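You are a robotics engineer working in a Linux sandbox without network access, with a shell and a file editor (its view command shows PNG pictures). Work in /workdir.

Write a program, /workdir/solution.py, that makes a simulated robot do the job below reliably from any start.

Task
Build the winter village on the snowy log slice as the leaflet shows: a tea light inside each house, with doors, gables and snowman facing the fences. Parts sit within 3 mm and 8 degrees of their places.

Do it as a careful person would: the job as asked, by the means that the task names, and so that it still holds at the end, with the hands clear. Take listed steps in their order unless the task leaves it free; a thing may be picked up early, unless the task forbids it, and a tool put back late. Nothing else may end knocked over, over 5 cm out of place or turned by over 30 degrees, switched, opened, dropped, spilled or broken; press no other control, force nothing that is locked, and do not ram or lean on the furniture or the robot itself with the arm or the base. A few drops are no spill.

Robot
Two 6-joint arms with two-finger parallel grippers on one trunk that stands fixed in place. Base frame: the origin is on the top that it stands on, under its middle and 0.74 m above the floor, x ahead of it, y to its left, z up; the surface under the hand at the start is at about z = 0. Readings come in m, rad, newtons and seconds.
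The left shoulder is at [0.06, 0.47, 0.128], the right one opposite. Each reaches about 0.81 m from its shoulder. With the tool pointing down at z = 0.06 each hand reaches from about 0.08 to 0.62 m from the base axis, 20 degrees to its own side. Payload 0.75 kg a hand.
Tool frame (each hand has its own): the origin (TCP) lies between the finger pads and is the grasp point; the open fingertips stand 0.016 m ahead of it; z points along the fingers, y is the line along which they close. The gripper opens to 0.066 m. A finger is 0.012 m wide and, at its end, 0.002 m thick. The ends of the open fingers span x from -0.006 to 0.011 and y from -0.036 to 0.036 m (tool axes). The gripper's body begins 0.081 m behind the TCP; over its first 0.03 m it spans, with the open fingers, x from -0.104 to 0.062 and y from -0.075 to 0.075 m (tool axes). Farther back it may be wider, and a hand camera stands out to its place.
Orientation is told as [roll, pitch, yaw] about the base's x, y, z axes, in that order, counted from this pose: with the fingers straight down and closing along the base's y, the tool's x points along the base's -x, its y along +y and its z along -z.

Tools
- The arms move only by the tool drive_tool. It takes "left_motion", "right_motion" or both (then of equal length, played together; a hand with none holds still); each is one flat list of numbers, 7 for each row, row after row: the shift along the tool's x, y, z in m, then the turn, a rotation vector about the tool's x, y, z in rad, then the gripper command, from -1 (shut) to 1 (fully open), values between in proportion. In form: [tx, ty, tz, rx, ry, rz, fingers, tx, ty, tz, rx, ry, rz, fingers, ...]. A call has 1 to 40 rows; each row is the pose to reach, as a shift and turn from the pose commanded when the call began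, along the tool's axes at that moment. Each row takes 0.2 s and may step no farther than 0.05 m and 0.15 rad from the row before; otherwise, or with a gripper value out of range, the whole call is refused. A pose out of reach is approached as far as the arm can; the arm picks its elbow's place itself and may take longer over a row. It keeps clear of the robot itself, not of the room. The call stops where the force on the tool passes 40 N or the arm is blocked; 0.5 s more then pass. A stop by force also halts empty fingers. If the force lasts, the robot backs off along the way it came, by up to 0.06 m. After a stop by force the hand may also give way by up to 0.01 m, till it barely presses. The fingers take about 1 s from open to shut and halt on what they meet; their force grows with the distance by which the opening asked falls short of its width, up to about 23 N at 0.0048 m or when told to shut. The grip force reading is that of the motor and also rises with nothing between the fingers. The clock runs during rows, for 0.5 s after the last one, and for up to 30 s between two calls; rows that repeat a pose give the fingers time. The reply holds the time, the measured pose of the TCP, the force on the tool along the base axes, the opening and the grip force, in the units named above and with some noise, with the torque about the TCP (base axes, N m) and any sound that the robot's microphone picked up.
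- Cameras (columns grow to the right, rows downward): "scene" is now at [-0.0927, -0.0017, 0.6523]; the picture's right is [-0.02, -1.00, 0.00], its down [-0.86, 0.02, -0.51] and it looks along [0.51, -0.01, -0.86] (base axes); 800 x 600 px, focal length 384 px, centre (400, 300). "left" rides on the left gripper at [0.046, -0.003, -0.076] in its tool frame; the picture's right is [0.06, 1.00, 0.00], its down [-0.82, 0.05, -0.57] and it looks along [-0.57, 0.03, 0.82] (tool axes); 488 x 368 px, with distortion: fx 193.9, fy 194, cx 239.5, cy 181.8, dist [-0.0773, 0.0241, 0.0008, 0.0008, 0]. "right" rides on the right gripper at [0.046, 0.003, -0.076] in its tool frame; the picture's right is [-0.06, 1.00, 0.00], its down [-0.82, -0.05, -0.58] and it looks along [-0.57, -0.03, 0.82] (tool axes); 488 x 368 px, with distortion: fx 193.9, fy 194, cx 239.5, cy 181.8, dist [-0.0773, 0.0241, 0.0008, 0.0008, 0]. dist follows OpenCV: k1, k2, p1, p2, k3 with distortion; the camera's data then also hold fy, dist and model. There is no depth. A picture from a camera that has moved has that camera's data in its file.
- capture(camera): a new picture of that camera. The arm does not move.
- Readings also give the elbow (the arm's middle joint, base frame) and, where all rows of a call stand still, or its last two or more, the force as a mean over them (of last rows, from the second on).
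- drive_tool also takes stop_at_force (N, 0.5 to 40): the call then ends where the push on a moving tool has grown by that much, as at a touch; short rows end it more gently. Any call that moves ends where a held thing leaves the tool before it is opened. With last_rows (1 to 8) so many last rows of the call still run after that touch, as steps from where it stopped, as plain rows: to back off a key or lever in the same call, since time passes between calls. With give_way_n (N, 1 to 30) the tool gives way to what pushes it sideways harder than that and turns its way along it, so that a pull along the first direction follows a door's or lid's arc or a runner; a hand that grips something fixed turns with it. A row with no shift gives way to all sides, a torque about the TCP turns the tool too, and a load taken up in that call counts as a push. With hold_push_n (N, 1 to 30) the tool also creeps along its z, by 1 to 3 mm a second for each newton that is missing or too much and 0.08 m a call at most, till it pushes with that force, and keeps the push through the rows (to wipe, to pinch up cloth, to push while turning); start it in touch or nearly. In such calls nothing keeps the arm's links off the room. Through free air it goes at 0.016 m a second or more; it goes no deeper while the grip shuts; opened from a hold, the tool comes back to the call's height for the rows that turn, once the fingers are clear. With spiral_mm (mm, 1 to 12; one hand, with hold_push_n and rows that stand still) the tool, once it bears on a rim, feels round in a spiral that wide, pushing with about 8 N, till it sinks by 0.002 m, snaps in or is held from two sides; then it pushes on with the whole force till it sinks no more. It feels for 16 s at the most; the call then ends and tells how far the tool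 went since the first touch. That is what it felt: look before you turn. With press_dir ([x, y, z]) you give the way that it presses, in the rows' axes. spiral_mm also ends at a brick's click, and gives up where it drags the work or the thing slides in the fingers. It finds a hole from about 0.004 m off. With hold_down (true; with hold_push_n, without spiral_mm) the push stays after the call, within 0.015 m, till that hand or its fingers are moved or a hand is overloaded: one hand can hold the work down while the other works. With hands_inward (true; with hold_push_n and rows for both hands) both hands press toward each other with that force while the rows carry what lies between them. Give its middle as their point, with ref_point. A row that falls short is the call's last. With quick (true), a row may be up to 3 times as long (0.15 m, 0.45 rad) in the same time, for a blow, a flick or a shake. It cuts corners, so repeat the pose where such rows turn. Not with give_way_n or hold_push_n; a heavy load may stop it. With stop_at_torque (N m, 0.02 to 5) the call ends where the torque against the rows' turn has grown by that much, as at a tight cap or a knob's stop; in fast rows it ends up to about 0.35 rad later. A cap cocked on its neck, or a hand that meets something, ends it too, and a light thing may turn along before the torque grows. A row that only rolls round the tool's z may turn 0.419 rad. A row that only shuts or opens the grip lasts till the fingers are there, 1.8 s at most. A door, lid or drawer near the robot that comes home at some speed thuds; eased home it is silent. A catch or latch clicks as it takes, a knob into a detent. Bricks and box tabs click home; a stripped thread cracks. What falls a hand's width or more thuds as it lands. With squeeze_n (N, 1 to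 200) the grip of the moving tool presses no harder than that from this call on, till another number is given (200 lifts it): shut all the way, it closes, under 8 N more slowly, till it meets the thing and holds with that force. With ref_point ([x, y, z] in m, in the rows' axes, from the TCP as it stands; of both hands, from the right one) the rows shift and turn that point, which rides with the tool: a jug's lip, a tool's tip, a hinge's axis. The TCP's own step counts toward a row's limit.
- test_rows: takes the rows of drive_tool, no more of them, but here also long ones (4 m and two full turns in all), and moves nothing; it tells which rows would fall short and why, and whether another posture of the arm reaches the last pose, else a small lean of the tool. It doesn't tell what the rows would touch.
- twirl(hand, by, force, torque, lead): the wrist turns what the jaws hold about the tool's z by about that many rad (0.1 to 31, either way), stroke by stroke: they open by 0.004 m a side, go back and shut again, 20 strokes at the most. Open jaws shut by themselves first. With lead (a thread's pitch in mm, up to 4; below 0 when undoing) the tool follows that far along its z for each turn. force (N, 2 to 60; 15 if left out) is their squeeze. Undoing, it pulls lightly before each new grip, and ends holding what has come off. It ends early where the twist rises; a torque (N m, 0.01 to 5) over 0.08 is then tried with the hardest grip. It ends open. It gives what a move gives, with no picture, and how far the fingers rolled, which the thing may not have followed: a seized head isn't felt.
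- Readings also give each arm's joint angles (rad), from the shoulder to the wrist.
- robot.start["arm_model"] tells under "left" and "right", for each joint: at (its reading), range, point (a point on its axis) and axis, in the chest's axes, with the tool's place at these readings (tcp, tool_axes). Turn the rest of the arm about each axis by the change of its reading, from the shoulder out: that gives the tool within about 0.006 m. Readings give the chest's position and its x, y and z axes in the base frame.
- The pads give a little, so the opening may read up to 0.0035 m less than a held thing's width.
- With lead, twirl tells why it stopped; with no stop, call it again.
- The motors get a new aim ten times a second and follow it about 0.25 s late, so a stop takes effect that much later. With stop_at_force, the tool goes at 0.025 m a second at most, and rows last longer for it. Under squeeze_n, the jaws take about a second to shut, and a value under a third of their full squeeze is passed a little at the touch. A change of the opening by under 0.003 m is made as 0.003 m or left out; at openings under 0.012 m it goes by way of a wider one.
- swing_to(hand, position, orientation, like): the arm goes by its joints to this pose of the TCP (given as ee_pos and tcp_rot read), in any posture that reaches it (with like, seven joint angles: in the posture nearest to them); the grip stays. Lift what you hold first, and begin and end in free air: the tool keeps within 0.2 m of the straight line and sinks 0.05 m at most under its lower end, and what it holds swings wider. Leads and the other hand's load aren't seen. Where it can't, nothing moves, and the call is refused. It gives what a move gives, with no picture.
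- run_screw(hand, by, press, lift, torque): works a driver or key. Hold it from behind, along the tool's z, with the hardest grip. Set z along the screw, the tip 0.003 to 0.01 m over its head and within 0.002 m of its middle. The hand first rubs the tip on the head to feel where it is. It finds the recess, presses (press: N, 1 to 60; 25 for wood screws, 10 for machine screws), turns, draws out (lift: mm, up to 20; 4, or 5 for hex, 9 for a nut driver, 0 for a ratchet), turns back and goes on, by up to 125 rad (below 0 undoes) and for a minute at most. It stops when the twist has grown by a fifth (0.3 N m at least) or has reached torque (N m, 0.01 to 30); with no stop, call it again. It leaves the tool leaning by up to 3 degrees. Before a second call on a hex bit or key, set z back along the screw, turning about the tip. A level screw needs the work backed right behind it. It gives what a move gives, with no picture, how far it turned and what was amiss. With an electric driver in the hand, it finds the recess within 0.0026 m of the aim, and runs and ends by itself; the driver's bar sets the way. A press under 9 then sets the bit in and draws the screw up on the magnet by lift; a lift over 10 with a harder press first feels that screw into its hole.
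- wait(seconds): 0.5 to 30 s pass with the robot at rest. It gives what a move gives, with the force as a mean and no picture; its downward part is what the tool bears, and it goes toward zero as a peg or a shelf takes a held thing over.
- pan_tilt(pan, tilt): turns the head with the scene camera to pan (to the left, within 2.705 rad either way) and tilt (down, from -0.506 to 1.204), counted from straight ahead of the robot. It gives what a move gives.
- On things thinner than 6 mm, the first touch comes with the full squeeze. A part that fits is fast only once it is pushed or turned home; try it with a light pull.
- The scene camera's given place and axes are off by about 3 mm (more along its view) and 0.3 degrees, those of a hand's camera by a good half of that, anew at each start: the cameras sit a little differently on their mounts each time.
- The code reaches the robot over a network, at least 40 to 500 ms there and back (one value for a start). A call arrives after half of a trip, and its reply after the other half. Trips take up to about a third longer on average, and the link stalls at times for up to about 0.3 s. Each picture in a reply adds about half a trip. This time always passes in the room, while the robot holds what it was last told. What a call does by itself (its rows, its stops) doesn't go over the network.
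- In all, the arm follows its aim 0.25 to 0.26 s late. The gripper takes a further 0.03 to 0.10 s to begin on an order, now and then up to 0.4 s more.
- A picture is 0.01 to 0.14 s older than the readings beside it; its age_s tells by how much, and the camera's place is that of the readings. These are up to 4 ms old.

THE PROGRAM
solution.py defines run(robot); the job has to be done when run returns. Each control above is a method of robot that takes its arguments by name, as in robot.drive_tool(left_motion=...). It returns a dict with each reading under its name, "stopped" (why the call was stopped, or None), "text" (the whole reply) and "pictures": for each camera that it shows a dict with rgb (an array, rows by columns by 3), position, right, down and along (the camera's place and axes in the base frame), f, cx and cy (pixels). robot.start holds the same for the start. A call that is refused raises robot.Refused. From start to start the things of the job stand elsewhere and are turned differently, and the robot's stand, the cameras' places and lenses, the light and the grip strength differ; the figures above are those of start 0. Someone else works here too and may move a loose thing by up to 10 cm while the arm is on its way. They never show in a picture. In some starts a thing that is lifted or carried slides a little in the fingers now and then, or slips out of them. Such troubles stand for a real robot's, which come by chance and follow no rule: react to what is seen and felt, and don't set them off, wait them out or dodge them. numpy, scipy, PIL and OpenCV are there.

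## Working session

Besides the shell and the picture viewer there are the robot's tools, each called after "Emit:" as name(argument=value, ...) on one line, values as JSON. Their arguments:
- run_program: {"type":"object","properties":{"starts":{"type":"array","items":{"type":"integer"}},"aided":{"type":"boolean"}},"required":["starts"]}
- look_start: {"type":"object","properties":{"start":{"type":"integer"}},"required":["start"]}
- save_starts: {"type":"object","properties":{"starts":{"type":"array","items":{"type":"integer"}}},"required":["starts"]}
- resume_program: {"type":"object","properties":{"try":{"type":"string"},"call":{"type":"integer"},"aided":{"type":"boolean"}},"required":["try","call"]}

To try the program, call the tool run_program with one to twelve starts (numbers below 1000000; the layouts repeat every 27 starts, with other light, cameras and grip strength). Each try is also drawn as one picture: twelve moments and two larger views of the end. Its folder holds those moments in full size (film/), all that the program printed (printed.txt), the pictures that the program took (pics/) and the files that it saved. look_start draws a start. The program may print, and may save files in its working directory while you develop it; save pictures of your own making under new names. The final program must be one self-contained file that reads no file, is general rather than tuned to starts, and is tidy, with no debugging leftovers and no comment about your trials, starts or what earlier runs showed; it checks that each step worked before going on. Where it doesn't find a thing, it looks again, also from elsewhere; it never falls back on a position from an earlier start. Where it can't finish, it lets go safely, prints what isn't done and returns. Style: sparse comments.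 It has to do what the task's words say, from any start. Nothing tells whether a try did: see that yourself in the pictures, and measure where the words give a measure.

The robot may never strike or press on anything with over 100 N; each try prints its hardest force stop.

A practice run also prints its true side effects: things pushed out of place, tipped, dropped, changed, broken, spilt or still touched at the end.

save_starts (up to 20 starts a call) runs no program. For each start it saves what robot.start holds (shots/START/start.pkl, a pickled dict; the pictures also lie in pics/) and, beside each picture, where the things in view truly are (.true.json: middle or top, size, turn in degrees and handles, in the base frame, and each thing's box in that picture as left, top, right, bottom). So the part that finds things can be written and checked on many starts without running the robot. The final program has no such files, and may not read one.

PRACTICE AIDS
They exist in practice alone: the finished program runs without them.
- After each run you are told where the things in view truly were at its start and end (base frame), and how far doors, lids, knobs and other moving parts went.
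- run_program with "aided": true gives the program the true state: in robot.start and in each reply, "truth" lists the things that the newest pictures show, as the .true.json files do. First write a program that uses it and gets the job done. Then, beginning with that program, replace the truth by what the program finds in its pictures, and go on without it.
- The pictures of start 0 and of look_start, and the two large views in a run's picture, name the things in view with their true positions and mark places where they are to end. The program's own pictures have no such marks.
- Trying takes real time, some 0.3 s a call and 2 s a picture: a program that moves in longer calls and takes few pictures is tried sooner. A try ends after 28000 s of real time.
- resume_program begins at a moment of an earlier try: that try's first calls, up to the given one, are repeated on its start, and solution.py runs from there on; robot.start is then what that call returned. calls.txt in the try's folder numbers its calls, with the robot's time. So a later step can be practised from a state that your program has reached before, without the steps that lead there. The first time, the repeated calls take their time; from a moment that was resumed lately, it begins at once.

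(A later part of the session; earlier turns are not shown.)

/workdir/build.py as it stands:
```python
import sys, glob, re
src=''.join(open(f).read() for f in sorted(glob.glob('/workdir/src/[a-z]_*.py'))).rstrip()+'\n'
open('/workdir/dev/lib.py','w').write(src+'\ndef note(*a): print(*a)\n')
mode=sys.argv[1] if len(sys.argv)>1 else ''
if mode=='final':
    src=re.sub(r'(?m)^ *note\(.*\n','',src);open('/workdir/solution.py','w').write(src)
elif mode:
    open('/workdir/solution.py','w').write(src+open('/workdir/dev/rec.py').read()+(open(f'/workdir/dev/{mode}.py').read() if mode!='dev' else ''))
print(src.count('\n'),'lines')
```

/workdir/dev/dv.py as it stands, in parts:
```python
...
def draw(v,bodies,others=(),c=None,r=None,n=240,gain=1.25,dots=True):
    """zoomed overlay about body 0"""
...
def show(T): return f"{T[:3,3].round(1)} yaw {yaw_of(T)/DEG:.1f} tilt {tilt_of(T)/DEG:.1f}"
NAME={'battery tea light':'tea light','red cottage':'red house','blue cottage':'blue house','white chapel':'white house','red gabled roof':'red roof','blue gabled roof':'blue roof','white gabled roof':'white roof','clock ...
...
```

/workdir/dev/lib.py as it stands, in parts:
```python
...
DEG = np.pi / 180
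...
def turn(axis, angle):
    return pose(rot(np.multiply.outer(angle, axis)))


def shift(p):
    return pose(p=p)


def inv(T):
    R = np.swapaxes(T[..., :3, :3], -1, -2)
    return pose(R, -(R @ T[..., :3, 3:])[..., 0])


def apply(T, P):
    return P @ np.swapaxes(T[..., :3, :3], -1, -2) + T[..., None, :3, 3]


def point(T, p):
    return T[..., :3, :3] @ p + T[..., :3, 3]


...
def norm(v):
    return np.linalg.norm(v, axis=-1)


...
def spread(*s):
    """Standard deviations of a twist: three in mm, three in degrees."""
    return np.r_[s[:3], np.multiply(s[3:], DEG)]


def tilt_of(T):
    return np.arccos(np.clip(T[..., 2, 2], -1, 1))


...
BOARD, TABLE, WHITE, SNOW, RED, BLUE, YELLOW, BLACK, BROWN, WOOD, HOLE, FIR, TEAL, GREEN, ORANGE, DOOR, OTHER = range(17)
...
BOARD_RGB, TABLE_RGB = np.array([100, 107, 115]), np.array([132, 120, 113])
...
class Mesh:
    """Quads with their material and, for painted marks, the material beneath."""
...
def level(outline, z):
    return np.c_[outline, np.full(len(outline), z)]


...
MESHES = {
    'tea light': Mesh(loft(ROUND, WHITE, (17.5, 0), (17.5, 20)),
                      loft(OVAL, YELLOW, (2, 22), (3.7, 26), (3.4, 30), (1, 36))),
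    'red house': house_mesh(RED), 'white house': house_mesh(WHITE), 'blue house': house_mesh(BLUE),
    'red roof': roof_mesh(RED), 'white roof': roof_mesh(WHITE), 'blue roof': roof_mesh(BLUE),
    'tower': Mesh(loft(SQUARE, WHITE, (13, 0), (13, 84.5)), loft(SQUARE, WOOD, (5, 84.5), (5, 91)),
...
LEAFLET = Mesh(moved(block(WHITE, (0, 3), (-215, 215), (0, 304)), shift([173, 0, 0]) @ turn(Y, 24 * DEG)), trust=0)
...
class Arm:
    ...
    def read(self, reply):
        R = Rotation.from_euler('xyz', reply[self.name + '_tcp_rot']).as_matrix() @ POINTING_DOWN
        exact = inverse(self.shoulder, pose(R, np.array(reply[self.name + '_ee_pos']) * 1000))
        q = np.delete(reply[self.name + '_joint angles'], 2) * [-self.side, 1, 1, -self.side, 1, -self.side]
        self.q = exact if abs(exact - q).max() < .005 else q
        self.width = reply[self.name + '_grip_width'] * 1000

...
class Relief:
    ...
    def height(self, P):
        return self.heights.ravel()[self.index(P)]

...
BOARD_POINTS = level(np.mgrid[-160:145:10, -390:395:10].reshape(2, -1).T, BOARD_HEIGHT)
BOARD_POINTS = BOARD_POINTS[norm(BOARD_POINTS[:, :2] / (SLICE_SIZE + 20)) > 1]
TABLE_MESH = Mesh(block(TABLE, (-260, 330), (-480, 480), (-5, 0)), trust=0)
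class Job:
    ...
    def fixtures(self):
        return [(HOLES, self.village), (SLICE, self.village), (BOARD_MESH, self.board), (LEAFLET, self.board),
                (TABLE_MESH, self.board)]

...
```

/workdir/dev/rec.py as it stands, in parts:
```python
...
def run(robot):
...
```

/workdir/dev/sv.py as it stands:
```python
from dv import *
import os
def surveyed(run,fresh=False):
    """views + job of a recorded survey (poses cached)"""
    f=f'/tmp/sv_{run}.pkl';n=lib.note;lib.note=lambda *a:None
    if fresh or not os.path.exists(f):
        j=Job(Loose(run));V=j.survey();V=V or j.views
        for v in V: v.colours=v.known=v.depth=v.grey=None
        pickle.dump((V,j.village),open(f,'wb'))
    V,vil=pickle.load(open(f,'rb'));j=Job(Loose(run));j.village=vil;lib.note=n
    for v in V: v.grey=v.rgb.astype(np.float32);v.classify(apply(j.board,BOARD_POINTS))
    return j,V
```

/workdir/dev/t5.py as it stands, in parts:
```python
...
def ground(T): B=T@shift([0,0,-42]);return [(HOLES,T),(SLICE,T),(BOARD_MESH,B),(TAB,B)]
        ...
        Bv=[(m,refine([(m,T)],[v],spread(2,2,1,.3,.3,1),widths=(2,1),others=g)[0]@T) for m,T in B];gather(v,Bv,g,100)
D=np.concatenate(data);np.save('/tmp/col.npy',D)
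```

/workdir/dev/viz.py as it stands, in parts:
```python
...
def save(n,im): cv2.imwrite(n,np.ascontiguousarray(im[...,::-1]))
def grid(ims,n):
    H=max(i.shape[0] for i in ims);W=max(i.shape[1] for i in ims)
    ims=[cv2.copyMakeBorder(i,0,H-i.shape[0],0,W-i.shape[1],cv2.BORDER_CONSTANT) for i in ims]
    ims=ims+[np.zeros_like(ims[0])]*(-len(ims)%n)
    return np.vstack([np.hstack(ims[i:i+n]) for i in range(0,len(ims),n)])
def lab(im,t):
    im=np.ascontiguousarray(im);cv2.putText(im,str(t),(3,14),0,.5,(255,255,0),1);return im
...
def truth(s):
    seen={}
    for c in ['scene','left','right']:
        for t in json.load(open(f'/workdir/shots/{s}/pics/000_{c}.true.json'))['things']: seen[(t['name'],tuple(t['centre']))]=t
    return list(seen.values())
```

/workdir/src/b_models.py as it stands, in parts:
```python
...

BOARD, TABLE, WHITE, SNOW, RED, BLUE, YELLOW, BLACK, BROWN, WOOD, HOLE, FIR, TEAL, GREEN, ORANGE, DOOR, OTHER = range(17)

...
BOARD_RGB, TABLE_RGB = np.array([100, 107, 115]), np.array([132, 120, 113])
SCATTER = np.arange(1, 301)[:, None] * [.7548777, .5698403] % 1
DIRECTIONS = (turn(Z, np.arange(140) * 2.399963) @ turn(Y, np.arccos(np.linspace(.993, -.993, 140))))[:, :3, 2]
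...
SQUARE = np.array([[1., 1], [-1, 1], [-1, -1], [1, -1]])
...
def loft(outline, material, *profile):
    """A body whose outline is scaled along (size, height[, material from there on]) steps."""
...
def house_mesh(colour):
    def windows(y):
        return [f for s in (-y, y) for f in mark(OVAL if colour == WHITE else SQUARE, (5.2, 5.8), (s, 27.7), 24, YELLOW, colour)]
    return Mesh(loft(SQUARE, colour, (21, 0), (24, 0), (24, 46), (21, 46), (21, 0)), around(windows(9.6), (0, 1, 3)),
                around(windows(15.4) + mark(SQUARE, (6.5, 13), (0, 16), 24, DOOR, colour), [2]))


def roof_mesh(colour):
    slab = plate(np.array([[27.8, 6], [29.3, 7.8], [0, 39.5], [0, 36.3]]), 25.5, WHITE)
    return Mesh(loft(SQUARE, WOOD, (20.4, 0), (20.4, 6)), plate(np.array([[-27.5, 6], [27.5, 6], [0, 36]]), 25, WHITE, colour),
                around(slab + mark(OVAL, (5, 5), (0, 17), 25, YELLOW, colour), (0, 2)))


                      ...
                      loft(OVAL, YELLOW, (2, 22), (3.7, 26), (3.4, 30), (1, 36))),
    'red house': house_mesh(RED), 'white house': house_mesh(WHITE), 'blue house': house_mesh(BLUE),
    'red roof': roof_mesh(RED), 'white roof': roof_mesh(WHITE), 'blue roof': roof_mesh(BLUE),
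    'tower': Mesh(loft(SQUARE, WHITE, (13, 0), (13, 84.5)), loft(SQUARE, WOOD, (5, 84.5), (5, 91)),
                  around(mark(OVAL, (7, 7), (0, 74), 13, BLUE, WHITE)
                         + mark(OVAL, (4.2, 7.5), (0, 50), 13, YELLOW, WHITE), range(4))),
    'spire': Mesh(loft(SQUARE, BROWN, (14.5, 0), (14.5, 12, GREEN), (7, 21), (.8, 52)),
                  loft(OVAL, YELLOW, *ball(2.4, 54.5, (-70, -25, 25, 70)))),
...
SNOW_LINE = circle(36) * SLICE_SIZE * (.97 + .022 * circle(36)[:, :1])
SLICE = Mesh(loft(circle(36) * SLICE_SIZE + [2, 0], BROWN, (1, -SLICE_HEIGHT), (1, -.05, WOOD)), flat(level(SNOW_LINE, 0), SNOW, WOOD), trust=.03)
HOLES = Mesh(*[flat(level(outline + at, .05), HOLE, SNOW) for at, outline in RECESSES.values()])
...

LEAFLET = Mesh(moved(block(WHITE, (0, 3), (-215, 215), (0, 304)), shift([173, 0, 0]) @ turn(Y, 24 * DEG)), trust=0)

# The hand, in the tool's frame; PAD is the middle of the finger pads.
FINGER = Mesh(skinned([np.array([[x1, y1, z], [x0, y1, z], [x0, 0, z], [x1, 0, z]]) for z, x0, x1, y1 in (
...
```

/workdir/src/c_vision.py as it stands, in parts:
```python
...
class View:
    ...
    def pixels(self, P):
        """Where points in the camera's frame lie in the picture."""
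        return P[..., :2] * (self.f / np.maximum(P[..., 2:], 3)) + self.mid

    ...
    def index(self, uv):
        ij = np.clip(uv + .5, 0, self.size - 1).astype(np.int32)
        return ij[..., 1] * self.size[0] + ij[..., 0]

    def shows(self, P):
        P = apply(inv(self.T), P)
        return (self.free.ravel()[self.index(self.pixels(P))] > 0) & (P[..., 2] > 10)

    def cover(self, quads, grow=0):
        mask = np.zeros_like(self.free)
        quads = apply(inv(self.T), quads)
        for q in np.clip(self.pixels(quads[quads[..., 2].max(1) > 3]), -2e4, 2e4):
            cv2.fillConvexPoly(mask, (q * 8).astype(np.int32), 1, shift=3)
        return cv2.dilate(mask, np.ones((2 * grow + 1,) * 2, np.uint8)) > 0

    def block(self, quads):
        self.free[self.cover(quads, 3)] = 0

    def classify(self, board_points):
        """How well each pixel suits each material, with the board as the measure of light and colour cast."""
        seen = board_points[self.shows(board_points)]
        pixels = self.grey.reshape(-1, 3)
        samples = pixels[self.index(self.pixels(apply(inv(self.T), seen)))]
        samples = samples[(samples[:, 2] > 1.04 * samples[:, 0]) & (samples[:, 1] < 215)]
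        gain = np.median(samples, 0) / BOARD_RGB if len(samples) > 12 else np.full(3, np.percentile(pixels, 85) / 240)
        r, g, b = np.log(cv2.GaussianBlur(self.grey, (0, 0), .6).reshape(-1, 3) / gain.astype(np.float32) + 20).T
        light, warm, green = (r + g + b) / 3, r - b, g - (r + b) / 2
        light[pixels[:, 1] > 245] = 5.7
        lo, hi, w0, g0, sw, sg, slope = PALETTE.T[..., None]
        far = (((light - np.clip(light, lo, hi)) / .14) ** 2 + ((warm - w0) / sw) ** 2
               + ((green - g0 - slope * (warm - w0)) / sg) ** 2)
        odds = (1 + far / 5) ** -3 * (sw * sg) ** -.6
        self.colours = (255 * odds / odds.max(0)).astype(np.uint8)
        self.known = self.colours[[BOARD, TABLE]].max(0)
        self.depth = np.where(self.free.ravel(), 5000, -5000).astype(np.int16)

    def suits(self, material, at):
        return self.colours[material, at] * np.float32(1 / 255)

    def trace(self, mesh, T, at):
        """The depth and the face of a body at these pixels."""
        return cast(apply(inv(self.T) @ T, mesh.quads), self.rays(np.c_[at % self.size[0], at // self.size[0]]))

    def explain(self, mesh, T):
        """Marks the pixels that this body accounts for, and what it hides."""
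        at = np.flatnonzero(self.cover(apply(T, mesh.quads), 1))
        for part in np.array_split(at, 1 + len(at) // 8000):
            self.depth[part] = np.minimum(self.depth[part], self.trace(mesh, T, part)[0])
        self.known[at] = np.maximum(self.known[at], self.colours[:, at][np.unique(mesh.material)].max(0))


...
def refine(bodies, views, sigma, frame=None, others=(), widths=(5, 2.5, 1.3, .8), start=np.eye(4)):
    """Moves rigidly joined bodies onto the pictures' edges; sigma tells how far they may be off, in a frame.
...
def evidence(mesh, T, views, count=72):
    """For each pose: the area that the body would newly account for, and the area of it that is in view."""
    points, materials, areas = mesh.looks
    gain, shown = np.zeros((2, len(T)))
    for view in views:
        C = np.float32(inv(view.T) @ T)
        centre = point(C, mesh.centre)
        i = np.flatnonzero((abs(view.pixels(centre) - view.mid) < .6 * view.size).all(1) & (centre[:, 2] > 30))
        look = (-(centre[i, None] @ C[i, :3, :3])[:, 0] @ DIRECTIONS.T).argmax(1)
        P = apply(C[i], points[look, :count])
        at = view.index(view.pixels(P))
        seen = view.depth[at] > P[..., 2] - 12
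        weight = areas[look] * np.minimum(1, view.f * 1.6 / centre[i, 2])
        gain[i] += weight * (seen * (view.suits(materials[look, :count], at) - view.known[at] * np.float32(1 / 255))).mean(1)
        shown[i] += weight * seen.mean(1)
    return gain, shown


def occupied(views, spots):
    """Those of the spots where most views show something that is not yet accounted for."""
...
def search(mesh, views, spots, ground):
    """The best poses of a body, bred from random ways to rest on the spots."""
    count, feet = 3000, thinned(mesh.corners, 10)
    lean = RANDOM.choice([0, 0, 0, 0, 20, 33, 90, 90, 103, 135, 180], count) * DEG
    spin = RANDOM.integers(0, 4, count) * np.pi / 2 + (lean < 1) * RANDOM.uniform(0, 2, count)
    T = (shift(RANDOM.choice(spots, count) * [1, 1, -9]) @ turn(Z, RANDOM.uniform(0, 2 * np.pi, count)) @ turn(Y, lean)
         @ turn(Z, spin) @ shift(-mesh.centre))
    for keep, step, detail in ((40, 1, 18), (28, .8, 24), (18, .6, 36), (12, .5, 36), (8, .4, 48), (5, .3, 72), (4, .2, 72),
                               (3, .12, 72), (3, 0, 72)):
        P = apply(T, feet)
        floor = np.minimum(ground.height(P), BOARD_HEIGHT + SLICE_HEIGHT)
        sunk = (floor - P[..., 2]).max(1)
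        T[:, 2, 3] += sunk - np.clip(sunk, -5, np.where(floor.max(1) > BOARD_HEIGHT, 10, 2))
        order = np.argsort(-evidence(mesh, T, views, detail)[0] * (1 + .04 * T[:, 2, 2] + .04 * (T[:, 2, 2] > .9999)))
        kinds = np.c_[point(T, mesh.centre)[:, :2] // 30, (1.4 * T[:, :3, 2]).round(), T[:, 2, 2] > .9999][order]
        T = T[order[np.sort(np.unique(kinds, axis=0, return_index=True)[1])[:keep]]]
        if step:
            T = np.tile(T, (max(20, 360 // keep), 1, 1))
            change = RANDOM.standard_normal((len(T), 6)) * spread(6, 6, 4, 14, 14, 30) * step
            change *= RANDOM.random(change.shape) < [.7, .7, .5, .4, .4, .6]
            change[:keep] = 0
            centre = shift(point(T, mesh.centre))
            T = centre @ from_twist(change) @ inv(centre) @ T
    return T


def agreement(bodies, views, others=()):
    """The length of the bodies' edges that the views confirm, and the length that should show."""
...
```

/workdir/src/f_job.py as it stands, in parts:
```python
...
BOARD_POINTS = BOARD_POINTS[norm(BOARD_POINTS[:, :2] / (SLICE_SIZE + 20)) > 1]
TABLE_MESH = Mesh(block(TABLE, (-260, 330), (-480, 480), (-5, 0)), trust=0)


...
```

```bash
cd /workdir/dev; export OMP_NUM_THREADS=1 OPENBLAS_NUM_THREADS=1; cat > gt.py <<'E'
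from sv import *
import sys
TOP=Mesh(block(TABLE,(-100,680),(-640,630),(-1,0)))
def gt(run,fresh=False):
    f=f'/tmp/gt_{run}.pkl';j,V=surveyed(run);s=int(run.split('start')[1])%27
    if os.path.exists(f) and not fresh: return j,V,pickle.load(open(f,'rb'))
    for v in V:
        for m,T in j.fixtures()[:4]: v.explain(m,T)
        v.known[(~v.cover(TOP.quads)|v.cover(apply(j.board,LEAFLET.quads))).ravel()]=255
    L=[(NAME[x['name']],np.array(x['centre'])*1e3) for x in truth(s) if x['name'] in NAME and 'fence' not in x['name']];L.sort(key=lambda x:-MESHES[x[0]].radius)
    B=[]
    G=level(np.mgrid[70:620:4,-560:-100:4].reshape(2,-1).T,0);G[:,2]=j.ground.height(G);G=G[(G[:,2]<45)&(np.hypot(G[:,0]-60,abs(G[:,1])-470)>108)]+[0,0,13]
    for k,c in L+[('fence',-255),('fence',-345),('snowman',None),('lamp',None)]:
        m=MESHES[k];oth=[(MESHES[n],T) for n,T in B]+j.fixtures()[1:3]
        if k=='fence': T=shift([210,c,12])
        else:
            C=search(m,V,occupied(V,G) if c is None else c[None],j.ground)
            if k=='lamp': C=np.r_[C,[shift([320,-205,12])]]
            C=[refine([(m,T)],V,spread(4,4,4,8,8,10),others=oth,widths=(3,2,1.3,.8))[0]@T for T in C]
            if k in('lamp',) : print([(show(T),np.divide(*agreement([(m,T)],V,oth)).round(2)) for T in C])
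            T=max(C,key=lambda T:np.divide(*agreement([(m,T)],V,oth))-(0 if c is None else norm(point(T,m.centre)-c)/50))
            if 'house' in k or k=='snowman':
                T=max([T@turn(Z,a*np.pi/2) for a in (range(4) if k!='snowman' else np.arange(0,4,.1))],key=lambda T:np.divide(*agreement([(m,T)],V,oth)))
        q=np.divide(*agreement([(m,T)],V,oth))
        if q<.48 or c is None or k=='fence': print(s,k,show(T),round(q,2))
        B.append((k,T))
        for v in V: v.explain(m,T)
    pickle.dump(B,open(f,'wb'));return j,V,B
if __name__=='__main__':
    for s in sys.argv[1:]: gt(f'009_start{s}',True)
E
(python gt.py 0 7 13 > /tmp/o1 & python gt.py 17 23 8 > /tmp/o2; wait); cat /tmp/o1 /tmp/o2 | sed 's/np.float64//g' | cut -c1-250
```

```text
0 fence [ 210. -255.   12.] yaw 0.0 tilt 0.0 0.41
0 fence [ 210. -345.   12.] yaw 0.0 tilt 0.0 0.39
0 snowman [  86.9 -369.9   28.4] yaw 65.7 tilt 41.9 0.09
[('[ 552.9 -206.4   55.6] yaw -75.2 tilt 99.6', (0.06)), ('[ 546.6 -195.1   58.9] yaw -85.4 tilt 103.4', (0.04)), ('[ 563.2 -205.5   40.9] yaw -84.0 tilt 29.9', (0.07)), ('[ 320.6 -204.    10.5] yaw 1.8 tilt 1.6', (0.44))]
0 lamp [ 320.6 -204.    10.5] yaw 1.8 tilt 1.6 0.44
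7 fence [ 210. -255.   12.] yaw 0.0 tilt 0.0 0.41
7 fence [ 210. -345.   12.] yaw 0.0 tilt 0.0 0.38
7 snowman [ 133.4 -128.9   19.5] yaw -8.3 tilt 101.9 0.5
[('[ 575.7 -198.3  106.7] yaw 69.9 tilt 175.4', (0.07)), ('[ 593.1 -193.7   86.8] yaw -159.0 tilt 139.7', (0.05)), ('[ 606.8 -181.3   48.5] yaw -167.7 tilt 102.3', (0.05)), ('[ 320.8 -203.9   10.6] yaw 1.1 tilt 1.9', (0.44))]
7 lamp [ 320.8 -203.9   10.6] yaw 1.1 tilt 1.9 0.44
13 fence [ 210. -255.   12.] yaw 0.0 tilt 0.0 0.41
13 fence [ 210. -345.   12.] yaw 0.0 tilt 0.0 0.39
13 snowman [ 315.7 -135.6   42.1] yaw -102.3 tilt 97.9 0.12
[('[ 561.8 -192.3   42.4] yaw 23.4 tilt 97.1', (0.05)), ('[ 564.  -193.1   43.9] yaw 22.2 tilt 102.9', (0.05)), ('[ 563.3 -188.1   37. ] yaw 8.2 tilt 93.4', (0.05)), ('[ 320.7 -203.7   10.8] yaw 0.1 tilt 2.1', (0.46))]
13 lamp [ 320.7 -203.7   10.8] yaw 0.1 tilt 2.1 0.46
17 green fir [562.2 227.6  24.7] yaw -153.4 tilt 103.3 0.35
17 fence [ 210. -255.   12.] yaw 0.0 tilt 0.0 0.41
17 fence [ 210. -345.   12.] yaw 0.0 tilt 0.0 0.4
17 snowman [ 174.1 -145.7   12.4] yaw 10.0 tilt 0.5 0.51
[('[ 582.2 -158.    48.3] yaw 104.6 tilt 92.3', (0.09)), ('[ 570.3 -169.6   56. ] yaw 123.8 tilt 99.0', (0.09)), ('[ 589.  -221.6   47.7] yaw -134.9 tilt 88.6', (0.08)), ('[ 321.4 -203.6   10.5] yaw 0.3 tilt 2.2', (0.45))]
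17 lamp [ 321.4 -203.6   10.5] yaw 0.3 tilt 2.2 0.45
23 fence [ 210. -255.   12.] yaw 0.0 tilt 0.0 0.41
23 fence [ 210. -345.   12.] yaw 0.0 tilt 0.0 0.36
23 snowman [ 100.  -375.1   12.7] yaw 39.3 tilt 26.8 0.11
[('[ 530.8 -207.9   37.4] yaw 115.6 tilt 22.6', (0.17)), ('[ 533.5 -209.1   39.5] yaw 137.6 tilt 22.0', (0.15)), ('[ 583.5 -235.1   23.4] yaw 167.4 tilt 46.0', (0.06)), ('[ 320.6 -204.3   10.8] yaw 0.2 tilt 1.4', (0.45))]
23 lamp [ 320.6 -204.3   10.8] yaw 0.2 tilt 1.4 0.45
8 fence [ 210. -255.   12.] yaw 0.0 tilt 0.0 0.41
8 fence [ 210. -345.   12.] yaw 0.0 tilt 0.0 0.37
8 snowman [ 106.2 -366.9   49.2] yaw 58.7 tilt 88.1 0.11
[('[ 578.3 -194.8   33.2] yaw -92.2 tilt 10.3', (0.07)), ('[ 563.9 -228.3   60.1] yaw 151.9 tilt 103.1', (0.11)), ('[ 611.5 -173.    41.5] yaw -56.1 tilt 77.2', (0.11)), ('[ 321.2 -203.7   10.5] yaw 3.7 tilt 1.9', (0.41))]
8 lamp [ 321.2 -203.7   10.5] yaw 3.7 tilt 1.9 0.41
```

```bash
cd /workdir/dev; export OMP_NUM_THREADS=1 OPENBLAS_NUM_THREADS=1; cat > c1.py <<'E'
from gt import *
TAB=Mesh(block(TABLE,(170,670),(-560,560),(-1,0)),block(TABLE,(90,170),(-340,340),(-1,0)))
D=[];KN=list(MESHES)
for run in sys.argv[1:]:
    j,V,B=gt(run);bod=[(MESHES[k],T) for k,T in B];ok=[np.divide(*agreement([b],V,bod))>.36 for b in bod]
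    allb=bod+j.fixtures()[:4]+[(TAB,np.eye(4))]
    for vi,v in enumerate(V):
        P=apply(j.board,BOARD_POINTS);seen=P[v.shows(P)];px=v.grey.reshape(-1,3);sm=px[v.index(v.pixels(apply(inv(v.T),seen)))];sm=sm[(sm[:,2]>1.04*sm[:,0])&(sm[:,1]<215)]
        if len(sm)<12: continue
        gain=np.median(sm,0)/BOARD_RGB
        lab_=np.full(v.free.size,-1);dep=np.full(v.free.size,np.inf);who=lab_.copy();nz=np.zeros(v.free.size)
        for k,(m,T) in enumerate(allb):
            at=np.flatnonzero(v.cover(apply(T,m.quads))&(v.free>0))
            for ch in np.array_split(at,1+len(at)//20000):
                d,f=v.trace(m,T,ch);o=d<dep[ch];dep[ch[o]]=d[o];lab_[ch[o]]=m.material[f[o]];who[ch[o]]=k;nz[ch[o]]=(m.normal@T[2,:3])[f[o]]
        l8=(lab_+1).astype(np.uint8).reshape(v.free.shape);K=cv2.getStructuringElement(cv2.MORPH_CROSS,(3,3));pure=(cv2.erode(l8,K)==cv2.dilate(l8,K)).ravel()&(lab_>=0)
        bl=cv2.GaussianBlur(v.grey,(0,0),.6).reshape(-1,3)
        for k in range(len(allb)):
            if k<len(ok) and not ok[k]: continue
            for m in np.unique(lab_[pure&(who==k)]):
                at=np.flatnonzero(pure&(who==k)&(lab_==m));at=at[np.random.permutation(len(at))[:100 if k<len(B) else 400]];n=len(at)
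                D.append(np.c_[bl[at],np.tile(gain,(n,1)),np.full(n,m),nz[at],np.full(n,vi),np.full(n,KN.index(B[k][0]) if k<len(B) else 20+k-len(B)),np.full(n,int(run.split('start')[1]))])
np.save('/tmp/col.npy',np.concatenate(D).astype(np.float32))
E
python c1.py 009_start{0,7,13,17,23,8}; cat > c2.py <<'E'
from dv import *
D=np.load('/tmp/col.npy');names='BOARD TABLE WHITE SNOW RED BLUE YELLOW BLACK BROWN WOOD HOLE FIR TEAL GREEN ORANGE DOOR'.split();KN=list(MESHES)+['']*6+['holes','slice','board','leaf','tab']
c=np.log(D[:,:3]/D[:,3:6]+20);F=np.c_[c.mean(1),c[:,0]-c[:,2],c[:,1]-(c[:,0]+c[:,2])/2]
ims=[]
for m,n in enumerate(names):
  for w in np.unique(D[D[:,6]==m,9]).astype(int):
    k=np.flatnonzero((D[:,6]==m)&(D[:,9]==w))
    if w==23 or len(k)<40 or (n in('YELLOW','DOOR','WHITE') and KN[w] in('blue house','blue roof')): continue
    k=k[np.random.permutation(len(k))[:1500]]
    im=np.full((150,300,3),40,np.uint8)
    for x0,(a,b) in ((0,(F[k,1]*70+75,(6.2-F[k,0])*50)),(150,(F[k,1]*70+75,75-F[k,2]*160))):
        im[::4,x0+75]=90
        im[np.clip(b,0,149).astype(int),np.clip(a,0,149).astype(int)+x0]=np.clip(D[k,:3]/D[k,3:6]*1.3+70,0,255)
    im[75,150::4]=90;im[[int((6.2-x)*50) for x in(4,5)],:150:4]=90;im[:,-1]=0;im[-1]=0
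    ims.append(lab(im,n+' '+KN[w]))
save('/tmp/a.png',grid(ims,5))
E
python c2.py
```

```text
(no output)
```

View /tmp/a.png

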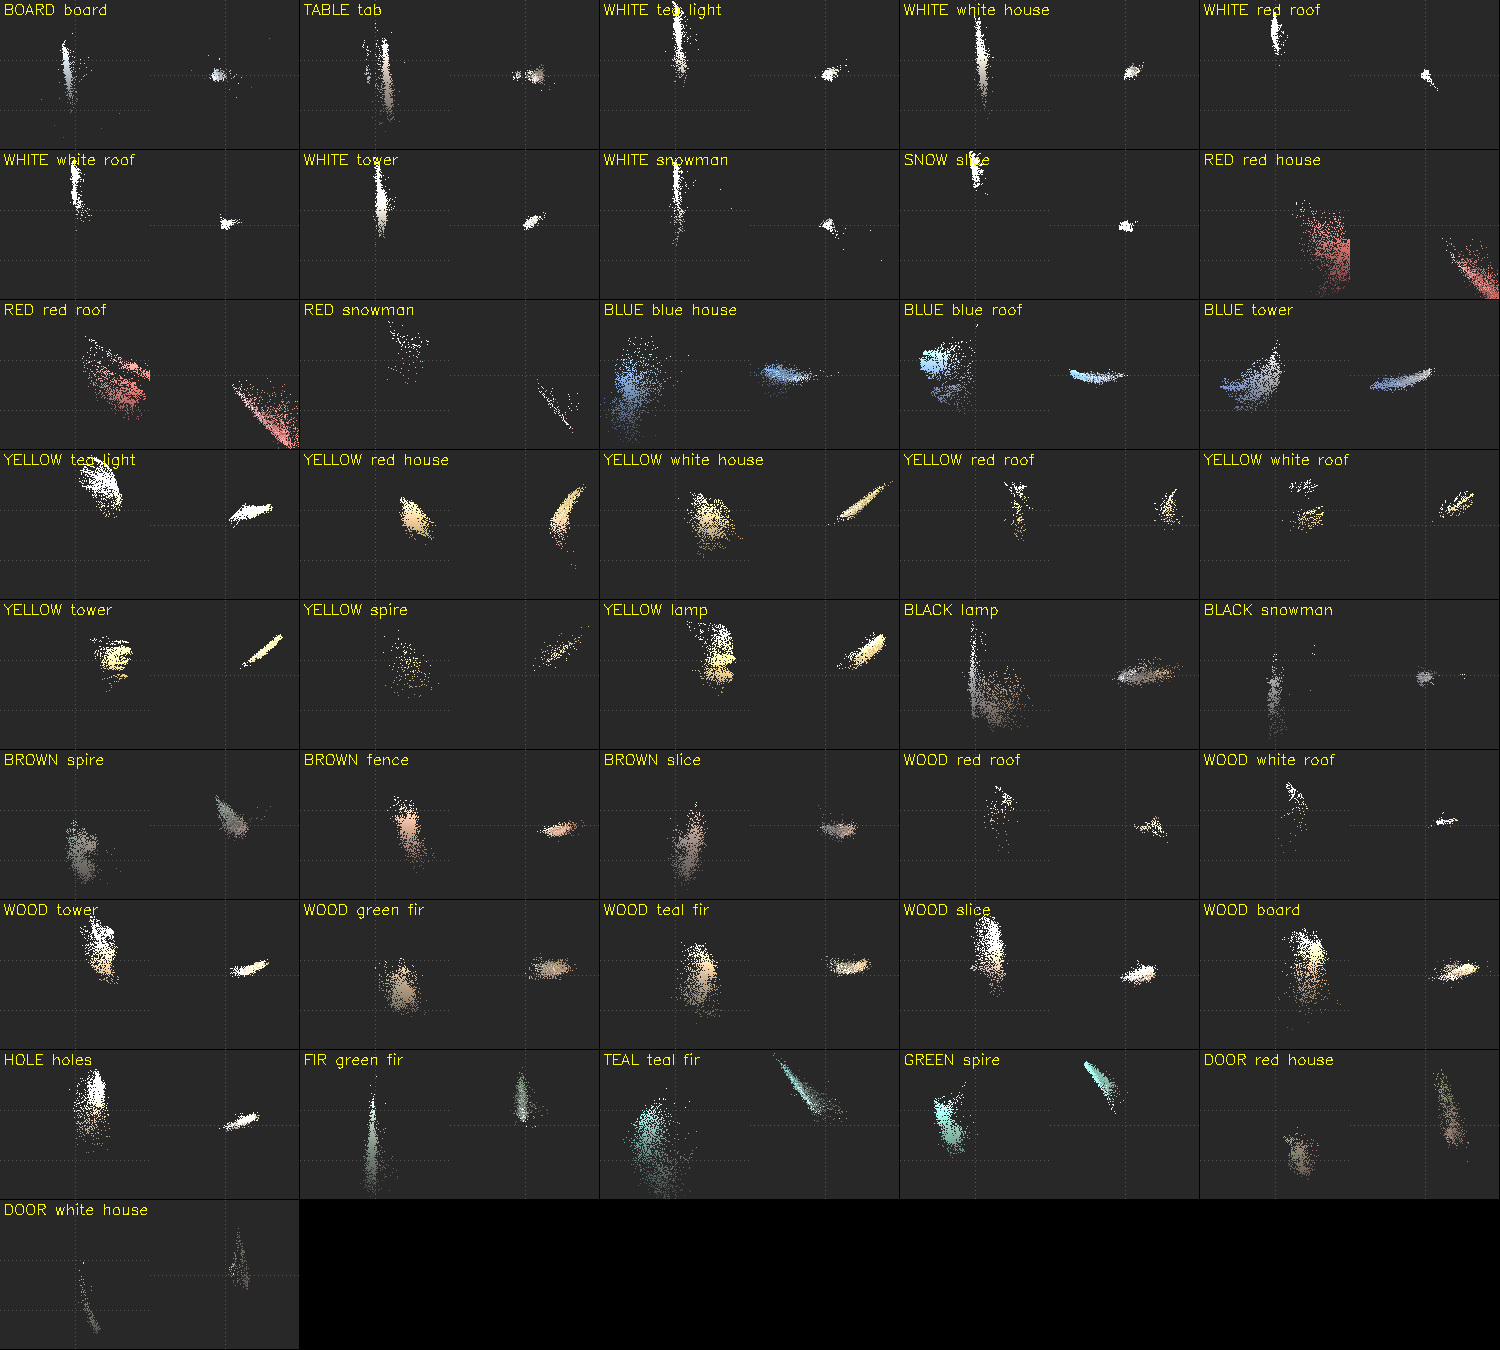

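```bash
cd /workdir/dev; export OMP_NUM_THREADS=1 OPENBLAS_NUM_THREADS=1; cat > c3.py <<'E'
from dv import *
import re
D=np.load('/tmp/col.npy');names='BOARD TABLE WHITE SNOW RED BLUE YELLOW BLACK BROWN WOOD HOLE FIR TEAL GREEN ORANGE DOOR'.split();KN=np.array(list(MESHES)+['']*6+['holes','slice','board','leaf','tab'])
c=np.log(D[:,:3]/D[:,3:6]+20);F=np.c_[c.mean(1),c[:,0]-c[:,2],c[:,1]-(c[:,0]+c[:,2])/2].astype(float);W=KN[D[:,9].astype(int)];M=D[:,6].astype(int)
def fit(k):
    f=F[k];u,i,n=np.unique(W[k],return_inverse=True,return_counts=True);w0=1/np.sqrt(n[i]);w=w0
    for _ in range(25):
        m=w@f/w.sum();d=f-m;C=(d*w[:,None]).T@d/w0.sum()+np.diag([.1,.022,.009])**2;q=(d@np.linalg.inv(C)*d).sum(1);w=w0*8/(5+q)
    L=np.linalg.cholesky(C);U=np.linalg.inv(L);s=np.diag(L);U=U*s[:,None]
    return np.r_[m,s,-U[1,0],-U[2,0],-U[2,1]]
cream=np.isin(W,['white house','tower'])
R={}
for m,n in enumerate(names):
    k=(M==m)&(W!='leaf')&(D[:,1]<250 if n not in('SNOW',) else True)
    if n=='WHITE': R['CREAM']=fit(k&cream);k&=~cream
    if n=='BLACK': k&=(F[:,1]<.15)&(F[:,0]<4.7)
    if n=='RED': k&=W!='snowman'
    if k.sum()>50: R[n]=fit(k)
for w in ('fence','spire','slice'): R['BROWN '+w]=fit((M==8)&(W==w))
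for n,r in R.items(): print(f'{n:12s}',np.round(r,3).tolist())
E
python c3.py
```

```text
BOARD        [4.853, -0.114, -0.004, 0.226, 0.032, 0.014, -0.06, -0.012, -0.037]
TABLE        [4.704, 0.162, -0.011, 0.383, 0.048, 0.015, -0.051, -0.02, -0.012]
CREAM        [5.093, 0.092, 0.02, 0.34, 0.04, 0.014, -0.054, -0.007, 0.107]
WHITE        [5.566, 0.008, 0.002, 0.284, 0.044, 0.013, -0.046, -0.013, 0.07]
SNOW         [5.816, 0.005, -0.004, 0.204, 0.039, 0.015, -0.053, -0.018, -0.063]
RED          [4.283, 0.809, -0.357, 0.351, 0.173, 0.046, -0.155, 0.013, -0.367]
BLUE         [4.549, -0.484, -0.012, 0.356, 0.207, 0.026, 0.059, 0.007, -0.042]
YELLOW       [5.031, 0.516, 0.125, 0.324, 0.143, 0.033, -0.109, 0.014, 0.252]
BLACK        [4.29, 0.0, -0.01, 0.249, 0.06, 0.019, -0.036, -0.005, -0.013]
BROWN        [4.307, 0.283, -0.028, 0.346, 0.122, 0.025, 0.266, -0.003, -0.055]
WOOD         [5.059, 0.393, 0.023, 0.394, 0.147, 0.022, -0.077, -0.002, 0.077]
HOLE         [5.322, 0.311, 0.032, 0.277, 0.08, 0.014, 0.066, 0.01, 0.138]
FIR          [4.231, -0.039, 0.144, 0.352, 0.042, 0.056, 0.004, -0.022, -0.143]
TEAL         [4.29, -0.323, 0.22, 0.462, 0.131, 0.028, -0.097, -0.025, -0.457]
GREEN        [4.707, -0.388, 0.303, 0.281, 0.081, 0.022, -0.207, -0.033, -0.442]
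DOOR         [4.05, 0.294, 0.044, 0.254, 0.098, 0.091, -0.168, 0.058, -0.255]
BROWN fence  [4.646, 0.489, -0.036, 0.22, 0.067, 0.015, -0.09, 0.004, 0.066]
BROWN spire  [4.046, 0.114, 0.025, 0.269, 0.09, 0.036, -0.039, 0.026, -0.303]
BROWN slice  [4.209, 0.225, -0.034, 0.292, 0.085, 0.018, 0.103, -0.003, -0.031]
```

```bash
cd /workdir && python - <<'E'
p='src/b_models.py';s=open(p).read()
a=s.index("BOARD, TABLE, WHITE");b=s.index("SCATTER =")
s=s[:a]+'''(BOARD, TABLE, WHITE, CREAM, SNOW, RED, BLUE, YELLOW, BLACK, BARK, RUST, WOOD, HOLE, FIR, TEAL, GREEN, ORANGE, DARK,
 OTHER) = range(19)

# In log units: brightness, red over blue and green over both; their spreads; the slopes between them.
PALETTE = np.float32([
    [4.8, -.112, -.004, .28, .034, .014, -.06, -.012, 0], [4.7, .162, -.011, .42, .048, .015, -.05, -.02, 0],
    [5.45, .012, .003, .38, .044, .014, -.046, -.013, .07], [5.1, .092, .02, .42, .04, .014, -.054, -.007, .1],
    [5.8, .005, -.004, .26, .04, .015, -.05, -.018, 0], [4.35, .78, -.345, .42, .19, .046, -.155, .013, -.37],
    [4.5, -.55, -.012, .42, .19, .028, .06, .007, -.04], [5.1, .52, .125, .4, .15, .036, -.11, .014, .25],
    [4, 0, -.01, .32, .08, .02, 0, 0, 0], [4.2, .235, -.034, .32, .085, .018, .1, 0, -.03],
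    [4.6, .49, -.036, .3, .075, .016, -.09, 0, .066], [5.05, .41, .023, .42, .13, .021, -.077, 0, .077],
    [5.25, .31, .03, .38, .08, .015, .066, .01, .138], [4.2, -.039, .144, .42, .05, .056, 0, -.022, -.14],
    [4.3, -.33, .225, .5, .13, .03, -.1, -.025, -.457], [4.7, -.39, .3, .35, .1, .025, -.2, -.033, -.44],
    [5, .7, 0, .38, .2, .04, 0, 0, 0], [4, .22, .04, .3, .13, .08, 0, .04, -.2], [4.6, 0, 0, 1, .4, .2, 0, 0, 0]])
BOARD_RGB = np.array([100, 107, 115])
'''+s[b:]
s=s.replace("if colour == WHITE else SQUARE","if colour == CREAM else SQUARE").replace("house_mesh(WHITE)","house_mesh(CREAM)").replace("roof_mesh(WHITE)","roof_mesh(CREAM)").replace("DOOR","DARK")
s=s.replace("loft(SQUARE, WHITE, (13, 0)","loft(SQUARE, CREAM, (13, 0)").replace("BLUE, WHITE)","BLUE, CREAM)").replace("13, YELLOW, WHITE)","13, YELLOW, CREAM)")
s=s.replace("loft(SQUARE, BROWN, (14.5","loft(SQUARE, DARK, (14.5").replace("[2, 0], BROWN","[2, 0], BARK").replace("BROWN","RUST")
s=s.replace('''# The hand, in''','''TABLE_MESH = Mesh(block(TABLE, (-430, 350), (-640, 630), (-5, 0)), trust=0)

# The hand, in''').replace("trust=0)\n\nTABLE_MESH","trust=0)\nTABLE_MESH")
open(p,'w').write(s)
p='src/c_vision.py';s=open(p).read()
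a=s.index("        light, warm, green =");b=s.index("        self.known = self.colours")
s=s[:a]+'''        shade = np.where(pixels[:, 1] > 245, 5.7, (r + g + b) / 3), r - b, g - (r + b) / 2
        odds = []
        for row in PALETTE:
            light, warm, green = (feature - mean for feature, mean in zip(shade, row))
            far = (light / row[3]) ** 2 + ((warm - row[6] * light) / row[4]) ** 2
            far = 1 + (far + ((green - row[7] * light - row[8] * warm) / row[5]) ** 2) / 5
            odds.append(row[3:6].prod() ** -.6 / (far * far * far))
        self.colours = np.minimum(400 * np.array(odds) / np.max(odds, 0), 255).astype(np.uint8)
'''+s[b:]
open(p,'w').write(s)
p='src/f_job.py';s=open(p).read()
s=s.replace("TABLE_MESH = Mesh(block(TABLE, (-260, 330), (-480, 480), (-5, 0)), trust=0)\n","")
open(p,'w').write(s)
E
python build.py; cd dev; cat > d3.py <<'E'
from sv import *
import sys
PAL=np.array([[60,70,90],[110,85,70],[200,200,200],[200,200,150],[255,255,255],[255,0,0],[0,80,255],[255,255,0],[0,0,0],[90,40,0],[200,60,0],[255,160,60],[220,190,140],[0,120,0],[0,200,200],[0,255,80],[255,90,0],[120,0,120],[255,0,255]],float)
if __name__=='__main__':
  ims=[]
  for s,c in ((0,(150,-190,25)),(13,(320,-205,50))):
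    j,V=surveyed(f'009_start{s}');a=[];b=[]
    for v in V:
        if not v.shows(np.array([c],float))[0]: continue
        if len(a)==9: break
        a.append(draw(v,[(SLICE,np.eye(4))],c=c,r=55,n=160,dots=False));r=v.rgb
        w=(v.colours/255.)**4;v.rgb=((w.T@PAL)/w.sum(0)[:,None]).reshape(r.shape);b.append(draw(v,[(SLICE,np.eye(4))],c=c,r=55,n=160,dots=False,gain=1))
    ims+=[np.hstack(a),np.hstack(b)]
  save('/tmp/a.png',grid(ims,1))
E
python d3.py
```

```text
910 lines
```

View /tmp/a.png

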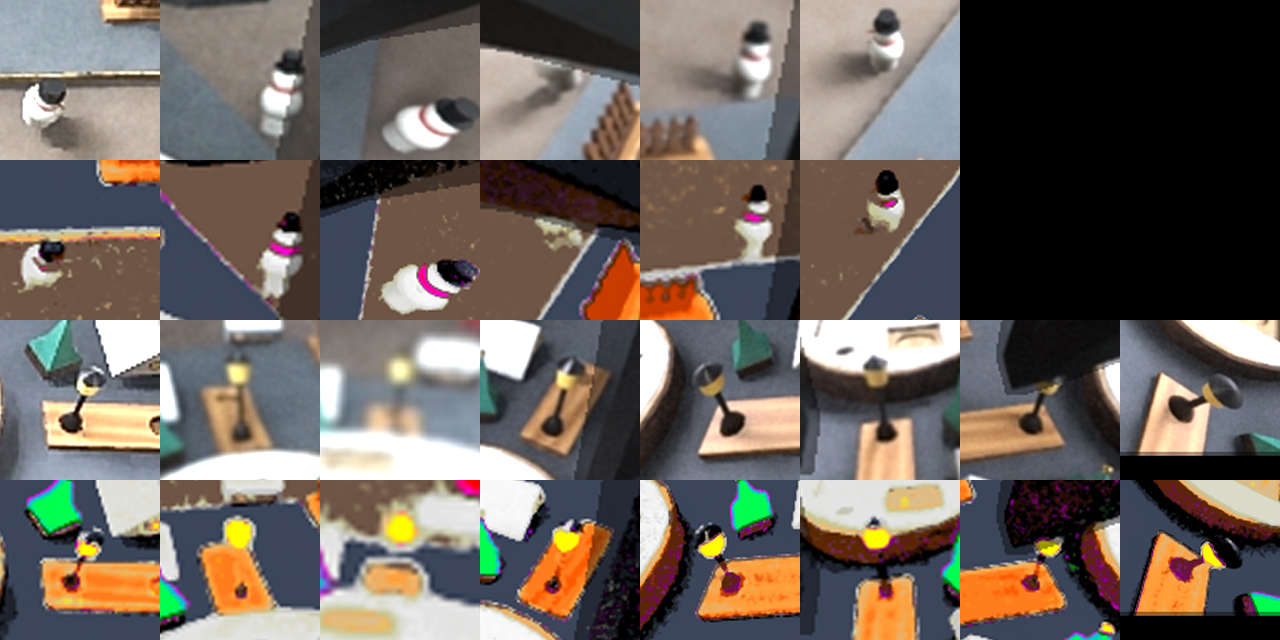

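```bash
cd /workdir && python - <<'E'
p='src/c_vision.py';s=open(p).read()
s=s.replace('''        gain[i] += weight * (seen * (view.suits(materials[look, :count], at) - view.known[at] * np.float32(1 / 255))).mean(1)
''','''        suits, known = view.suits(materials[look, :count], at), view.known[at] * np.float32(1 / 255)
        gain[i] += weight * (seen * (suits * (1 - known) - .5 * known * (1 - suits))).mean(1)
''')
s=s.replace("(12, .5, 36), (8, .4, 48), (5, .3, 72), (4, .2, 72),\n                               (3, .12, 72), (3, 0, 72)):","(14, .5, 36), (11, .4, 48), (9, .3, 72), (7, .2, 72),\n                               (6, .12, 72), (6, 0, 72)):")
s=s.rstrip()+'''


def find(kinds, views, others, ground):
    """Poses for as many of these kinds of part as show, the clearest first."""
    spots = level(np.mgrid[70:650:5, -580:580:5].reshape(2, -1).T, 0)
    spots[:, 2] = ground.height(spots)
    spots = spots[(spots[:, 2] < 50) & (np.hypot(spots[:, 0] - 60, abs(spots[:, 1]) - 470) > 108)]
    spots = np.concatenate([spots + height * Z for height in (8, 22, 55)])
    left, best, found, others = list(kinds), {}, [], list(others)
    while left:
        kind = max(left, key=lambda k: best[k][0] if k in best else np.inf)
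        mesh = MESHES[kind]
        if kind in best and best[kind][0] < 60:
            break
        if kind in best and evidence(mesh, best[kind][2][None], views)[0][0] > .85 * best[kind][1]:
            T = best.pop(kind)[2]
            left.remove(kind)
            found.append((kind, T))
            others.append((mesh, T))
            for view in views:
                view.explain(mesh, T)
            continue
        spots = occupied(views, spots)
        best[kind] = 0, 0, None
        for T in search(mesh, views, spots, ground) if len(spots) else ():
            gain = evidence(mesh, T[None], views)[0][0]
            if gain > best[kind][0]:
                near = [v for v in views if v.shows(point(T, mesh.centre)[None])[0]]
                T = refine([(mesh, T)], near, spread(4, 4, 4, 8, 8, 10), others=others, widths=(3, 2, 1.3, .8))[0] @ T
                gain = evidence(mesh, T[None], views)[0][0]
                worth = gain * np.clip(np.divide(*agreement([(mesh, T)], near, others)) - .24, 0, 1)
                if worth > best[kind][0]:
                    best[kind] = worth, gain, T
    return found


'''
open(p,'w').write(s)
p='src/b_models.py';s=open(p).read()
open(p,'w').write(s)
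E
python build.py; cd dev; cat > d1.py <<'E'
from sv import *
import sys
ALL=list(MESHES)+['tea light']*2+['green fir','fence']
for run in sys.argv[1:]:
    if '_' not in run: run=f'009_start{run}'
    s=int(run.split('start')[1])%27;j,V=surveyed(run);t=time.time()
    for v in V:
        for m,T in j.fixtures()[:3]: v.explain(m,T)
        v.known[(~v.cover(apply(j.board,TABLE_MESH.quads))|v.cover(apply(j.board,LEAFLET.quads))).ravel()]=255
    tr=[(NAME[x['name']],x) for x in truth(s) if x['name'] in NAME]
    F=find(ALL,V,j.fixtures()[1:3],j.ground);print('==',s,len(F),'time',round(time.time()-t,1),set(ALL)-{k for k,_ in F})
    for k,T in F:
        m=MESHES[k];c=point(T,m.centre);ag=np.divide(*agreement([(m,T)],V,[(MESHES[a],b) for a,b in F]+j.fixtures()[1:3]))
        c0=[x for n,x in tr if n==k];x=min(c0,key=lambda x:norm(np.array(x['centre'])*1e3-c)) if c0 and k!='fence' else None
        if x is None or norm(c-np.array(x['centre'])*1e3)>4 or abs(tilt_of(T)/DEG-x['tilt'])>4: print(f'{k:12s} edge {ag:.2f} {show(T)}',x and f"err {c-np.array(x['centre'])*1e3} T{x['tilt']}")
    pickle.dump(F,open(f'/tmp/found{s}.pkl','wb'))
E
export OMP_NUM_THREADS=1 OPENBLAS_NUM_THREADS=1;(python d1.py 0 7 13 > /tmp/o1 & python d1.py 17 23 8 > /tmp/o2; wait); cat /tmp/o1 /tmp/o2 | cut -c1-125
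```

```text
945 lines
== 0 13 time 8.9 {'tea light', 'snowman', 'lamp'}
green fir    edge 0.60 [311.  204.   16.5] yaw 119.9 tilt 1.3 err [ 0.33 -0.22  4.02] T0
fence        edge 0.44 [ 212.9 -256.5    7.8] yaw 0.6 tilt 7.3 None
fence        edge 0.42 [ 213.  -345.4    8.8] yaw -0.1 tilt 6.7 None
== 7 13 time 8.8 {'tea light', 'snowman', 'lamp'}
fence        edge 0.44 [ 213.1 -257.1    8.2] yaw -179.8 tilt 7.6 None
fence        edge 0.43 [ 211.7 -346.2    8.1] yaw 0.5 tilt 4.3 None
== 13 13 time 8.0 {'tea light', 'snowman', 'lamp'}
fence        edge 0.42 [ 212.9 -254.9    7. ] yaw 0.7 tilt 6.0 None
fence        edge 0.39 [ 208.5 -346.4   36.1] yaw 71.2 tilt 170.7 None
== 17 12 time 8.8 {'tea light', 'snowman', 'lamp'}
fence        edge 0.44 [ 212.7 -256.5    8.5] yaw 0.5 tilt 6.4 None
fence        edge 0.43 [ 211.8 -345.6    7.8] yaw 0.3 tilt 4.3 None
== 23 13 time 7.7 {'tea light', 'snowman', 'lamp'}
green fir    edge 0.54 [311.1 203.8  16.6] yaw -60.1 tilt 1.9 err [0.46 0.05 4.08] T0
fence        edge 0.45 [ 212.8 -255.6    8.1] yaw -180.0 tilt 6.4 None
fence        edge 0.39 [ 212.9 -346.1    8.2] yaw -0.0 tilt 7.1 None
== 8 13 time 8.3 {'tea light', 'snowman', 'lamp'}
fence        edge 0.44 [ 212.9 -256.3    7.6] yaw 179.7 tilt 6.4 None
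fence        edge 0.42 [ 213.1 -346.5    8.8] yaw 0.2 tilt 6.8 None
```

```bash
cd /workdir && python - <<'E'
p='src/c_vision.py';s=open(p).read()
s=s.replace('''        if kind in best and best[kind][0] < 60:
            break
        if kind in best and evidence(mesh, best[kind][2][None], views)[0][0] > .85 * best[kind][1]:
            T = best.pop(kind)[2]
''','''        if kind in best and best[kind][0] <= 60:
            if len(found) == tried:
                break
            best, tried = {}, len(found)
        elif kind in best and evidence(mesh, best[kind][2][None], views)[0][0] > .85 * best[kind][1]:
            T = best.pop(kind)[2]
''').replace("left, best, found, others = list(kinds), {}, [], list(others)","left, others, best, found, tried = list(kinds), list(others), {}, [], 0")
open(p,'w').write(s)
E
python build.py; cd dev; export OMP_NUM_THREADS=1 OPENBLAS_NUM_THREADS=1;(python d1.py 0 7 13 > /tmp/o1 & python d1.py 17 23 8 > /tmp/o2; wait); cat /tmp/o1 /tmp/o2 | grep -v fence| cut -c1-125; cat old.py; cat > d4.py <<'E'
from sv import *
j,V=surveyed('009_start0');ims=[];m=MESHES['fence'];T=shift([210,-255,12])
for v in V[9:]+surveyed('009_start17')[1][9:]:
    if v.shows(point(T,m.centre)[None])[0] and norm(v.T[:3,3]-T[:3,3])<330: ims.append(draw(v,[(m,T)],j.fixtures()[:3],n=380))
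save('/tmp/a.png',grid(ims[:8],4))
E
python d4.py
```

```text
947 lines
== 0 17 time 11.7 {'lamp'}
green fir    edge 0.60 [311.  204.   16.5] yaw 119.9 tilt 1.3 err [ 0.33 -0.22  4.02] T0
tea light    edge 0.70 [112.1 342.9  -0.3] yaw 17.0 tilt 4.0 err [-0.72  0.48 -0.38] T0
snowman      edge 0.52 [ 134.5 -162.3    0.2] yaw 100.4 tilt 0.5 None
== 7 16 time 12.6 {'snowman', 'lamp'}
tea light    edge 0.31 [ 116.9 -122.3   22.7] yaw -47.3 tilt 128.0 err [ -60.22 -138.2   -18.34] T0
== 13 17 time 13.6 {'lamp'}
snowman      edge 0.48 [ 119.2 -150.6   -0. ] yaw -113.8 tilt 0.6 None
== 17 17 time 11.8 {'lamp'}
snowman      edge 0.55 [ 173.3 -145.7   12.6] yaw -163.6 tilt 0.7 None
== 23 17 time 12.0 {'lamp'}
green fir    edge 0.54 [310.9 203.8  16.6] yaw 72.5 tilt 1.9 err [0.23 0.08 4.06] T0
snowman      edge 0.52 [ 92.5 -24.8  18.6] yaw 83.3 tilt 99.6 None
== 8 17 time 12.3 {'lamp'}
snowman      edge 0.49 [ 148.5 -119.6   18.6] yaw -101.9 tilt 99.8 None
tea light    edge 0.35 [263.6 436.8  25.5] yaw -93.7 tilt 120.8 err [ -0.77 -11.7   -0.73] T90
from dv import *
from meas0 import camw, tool
def views(run,idx=None):
    d=pickle.load(open(f'/workdir/runs/{run}_start1/data.pkl','rb'))['pics'];V=[]
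    for i,p in enumerate(d):
        if p['cam']=='scene' or (idx is not None and i not in idx): V.append(None);continue
        h=p['cam'];H=mm(tool(p,h));v=View(p,mm(camw(p)),[apply(H,fingers(p['read'][h+'_grip_width']*1e3))]);v.tag=p['tag'];v.H=H;v.p=p;V.append(v)
    return V
```

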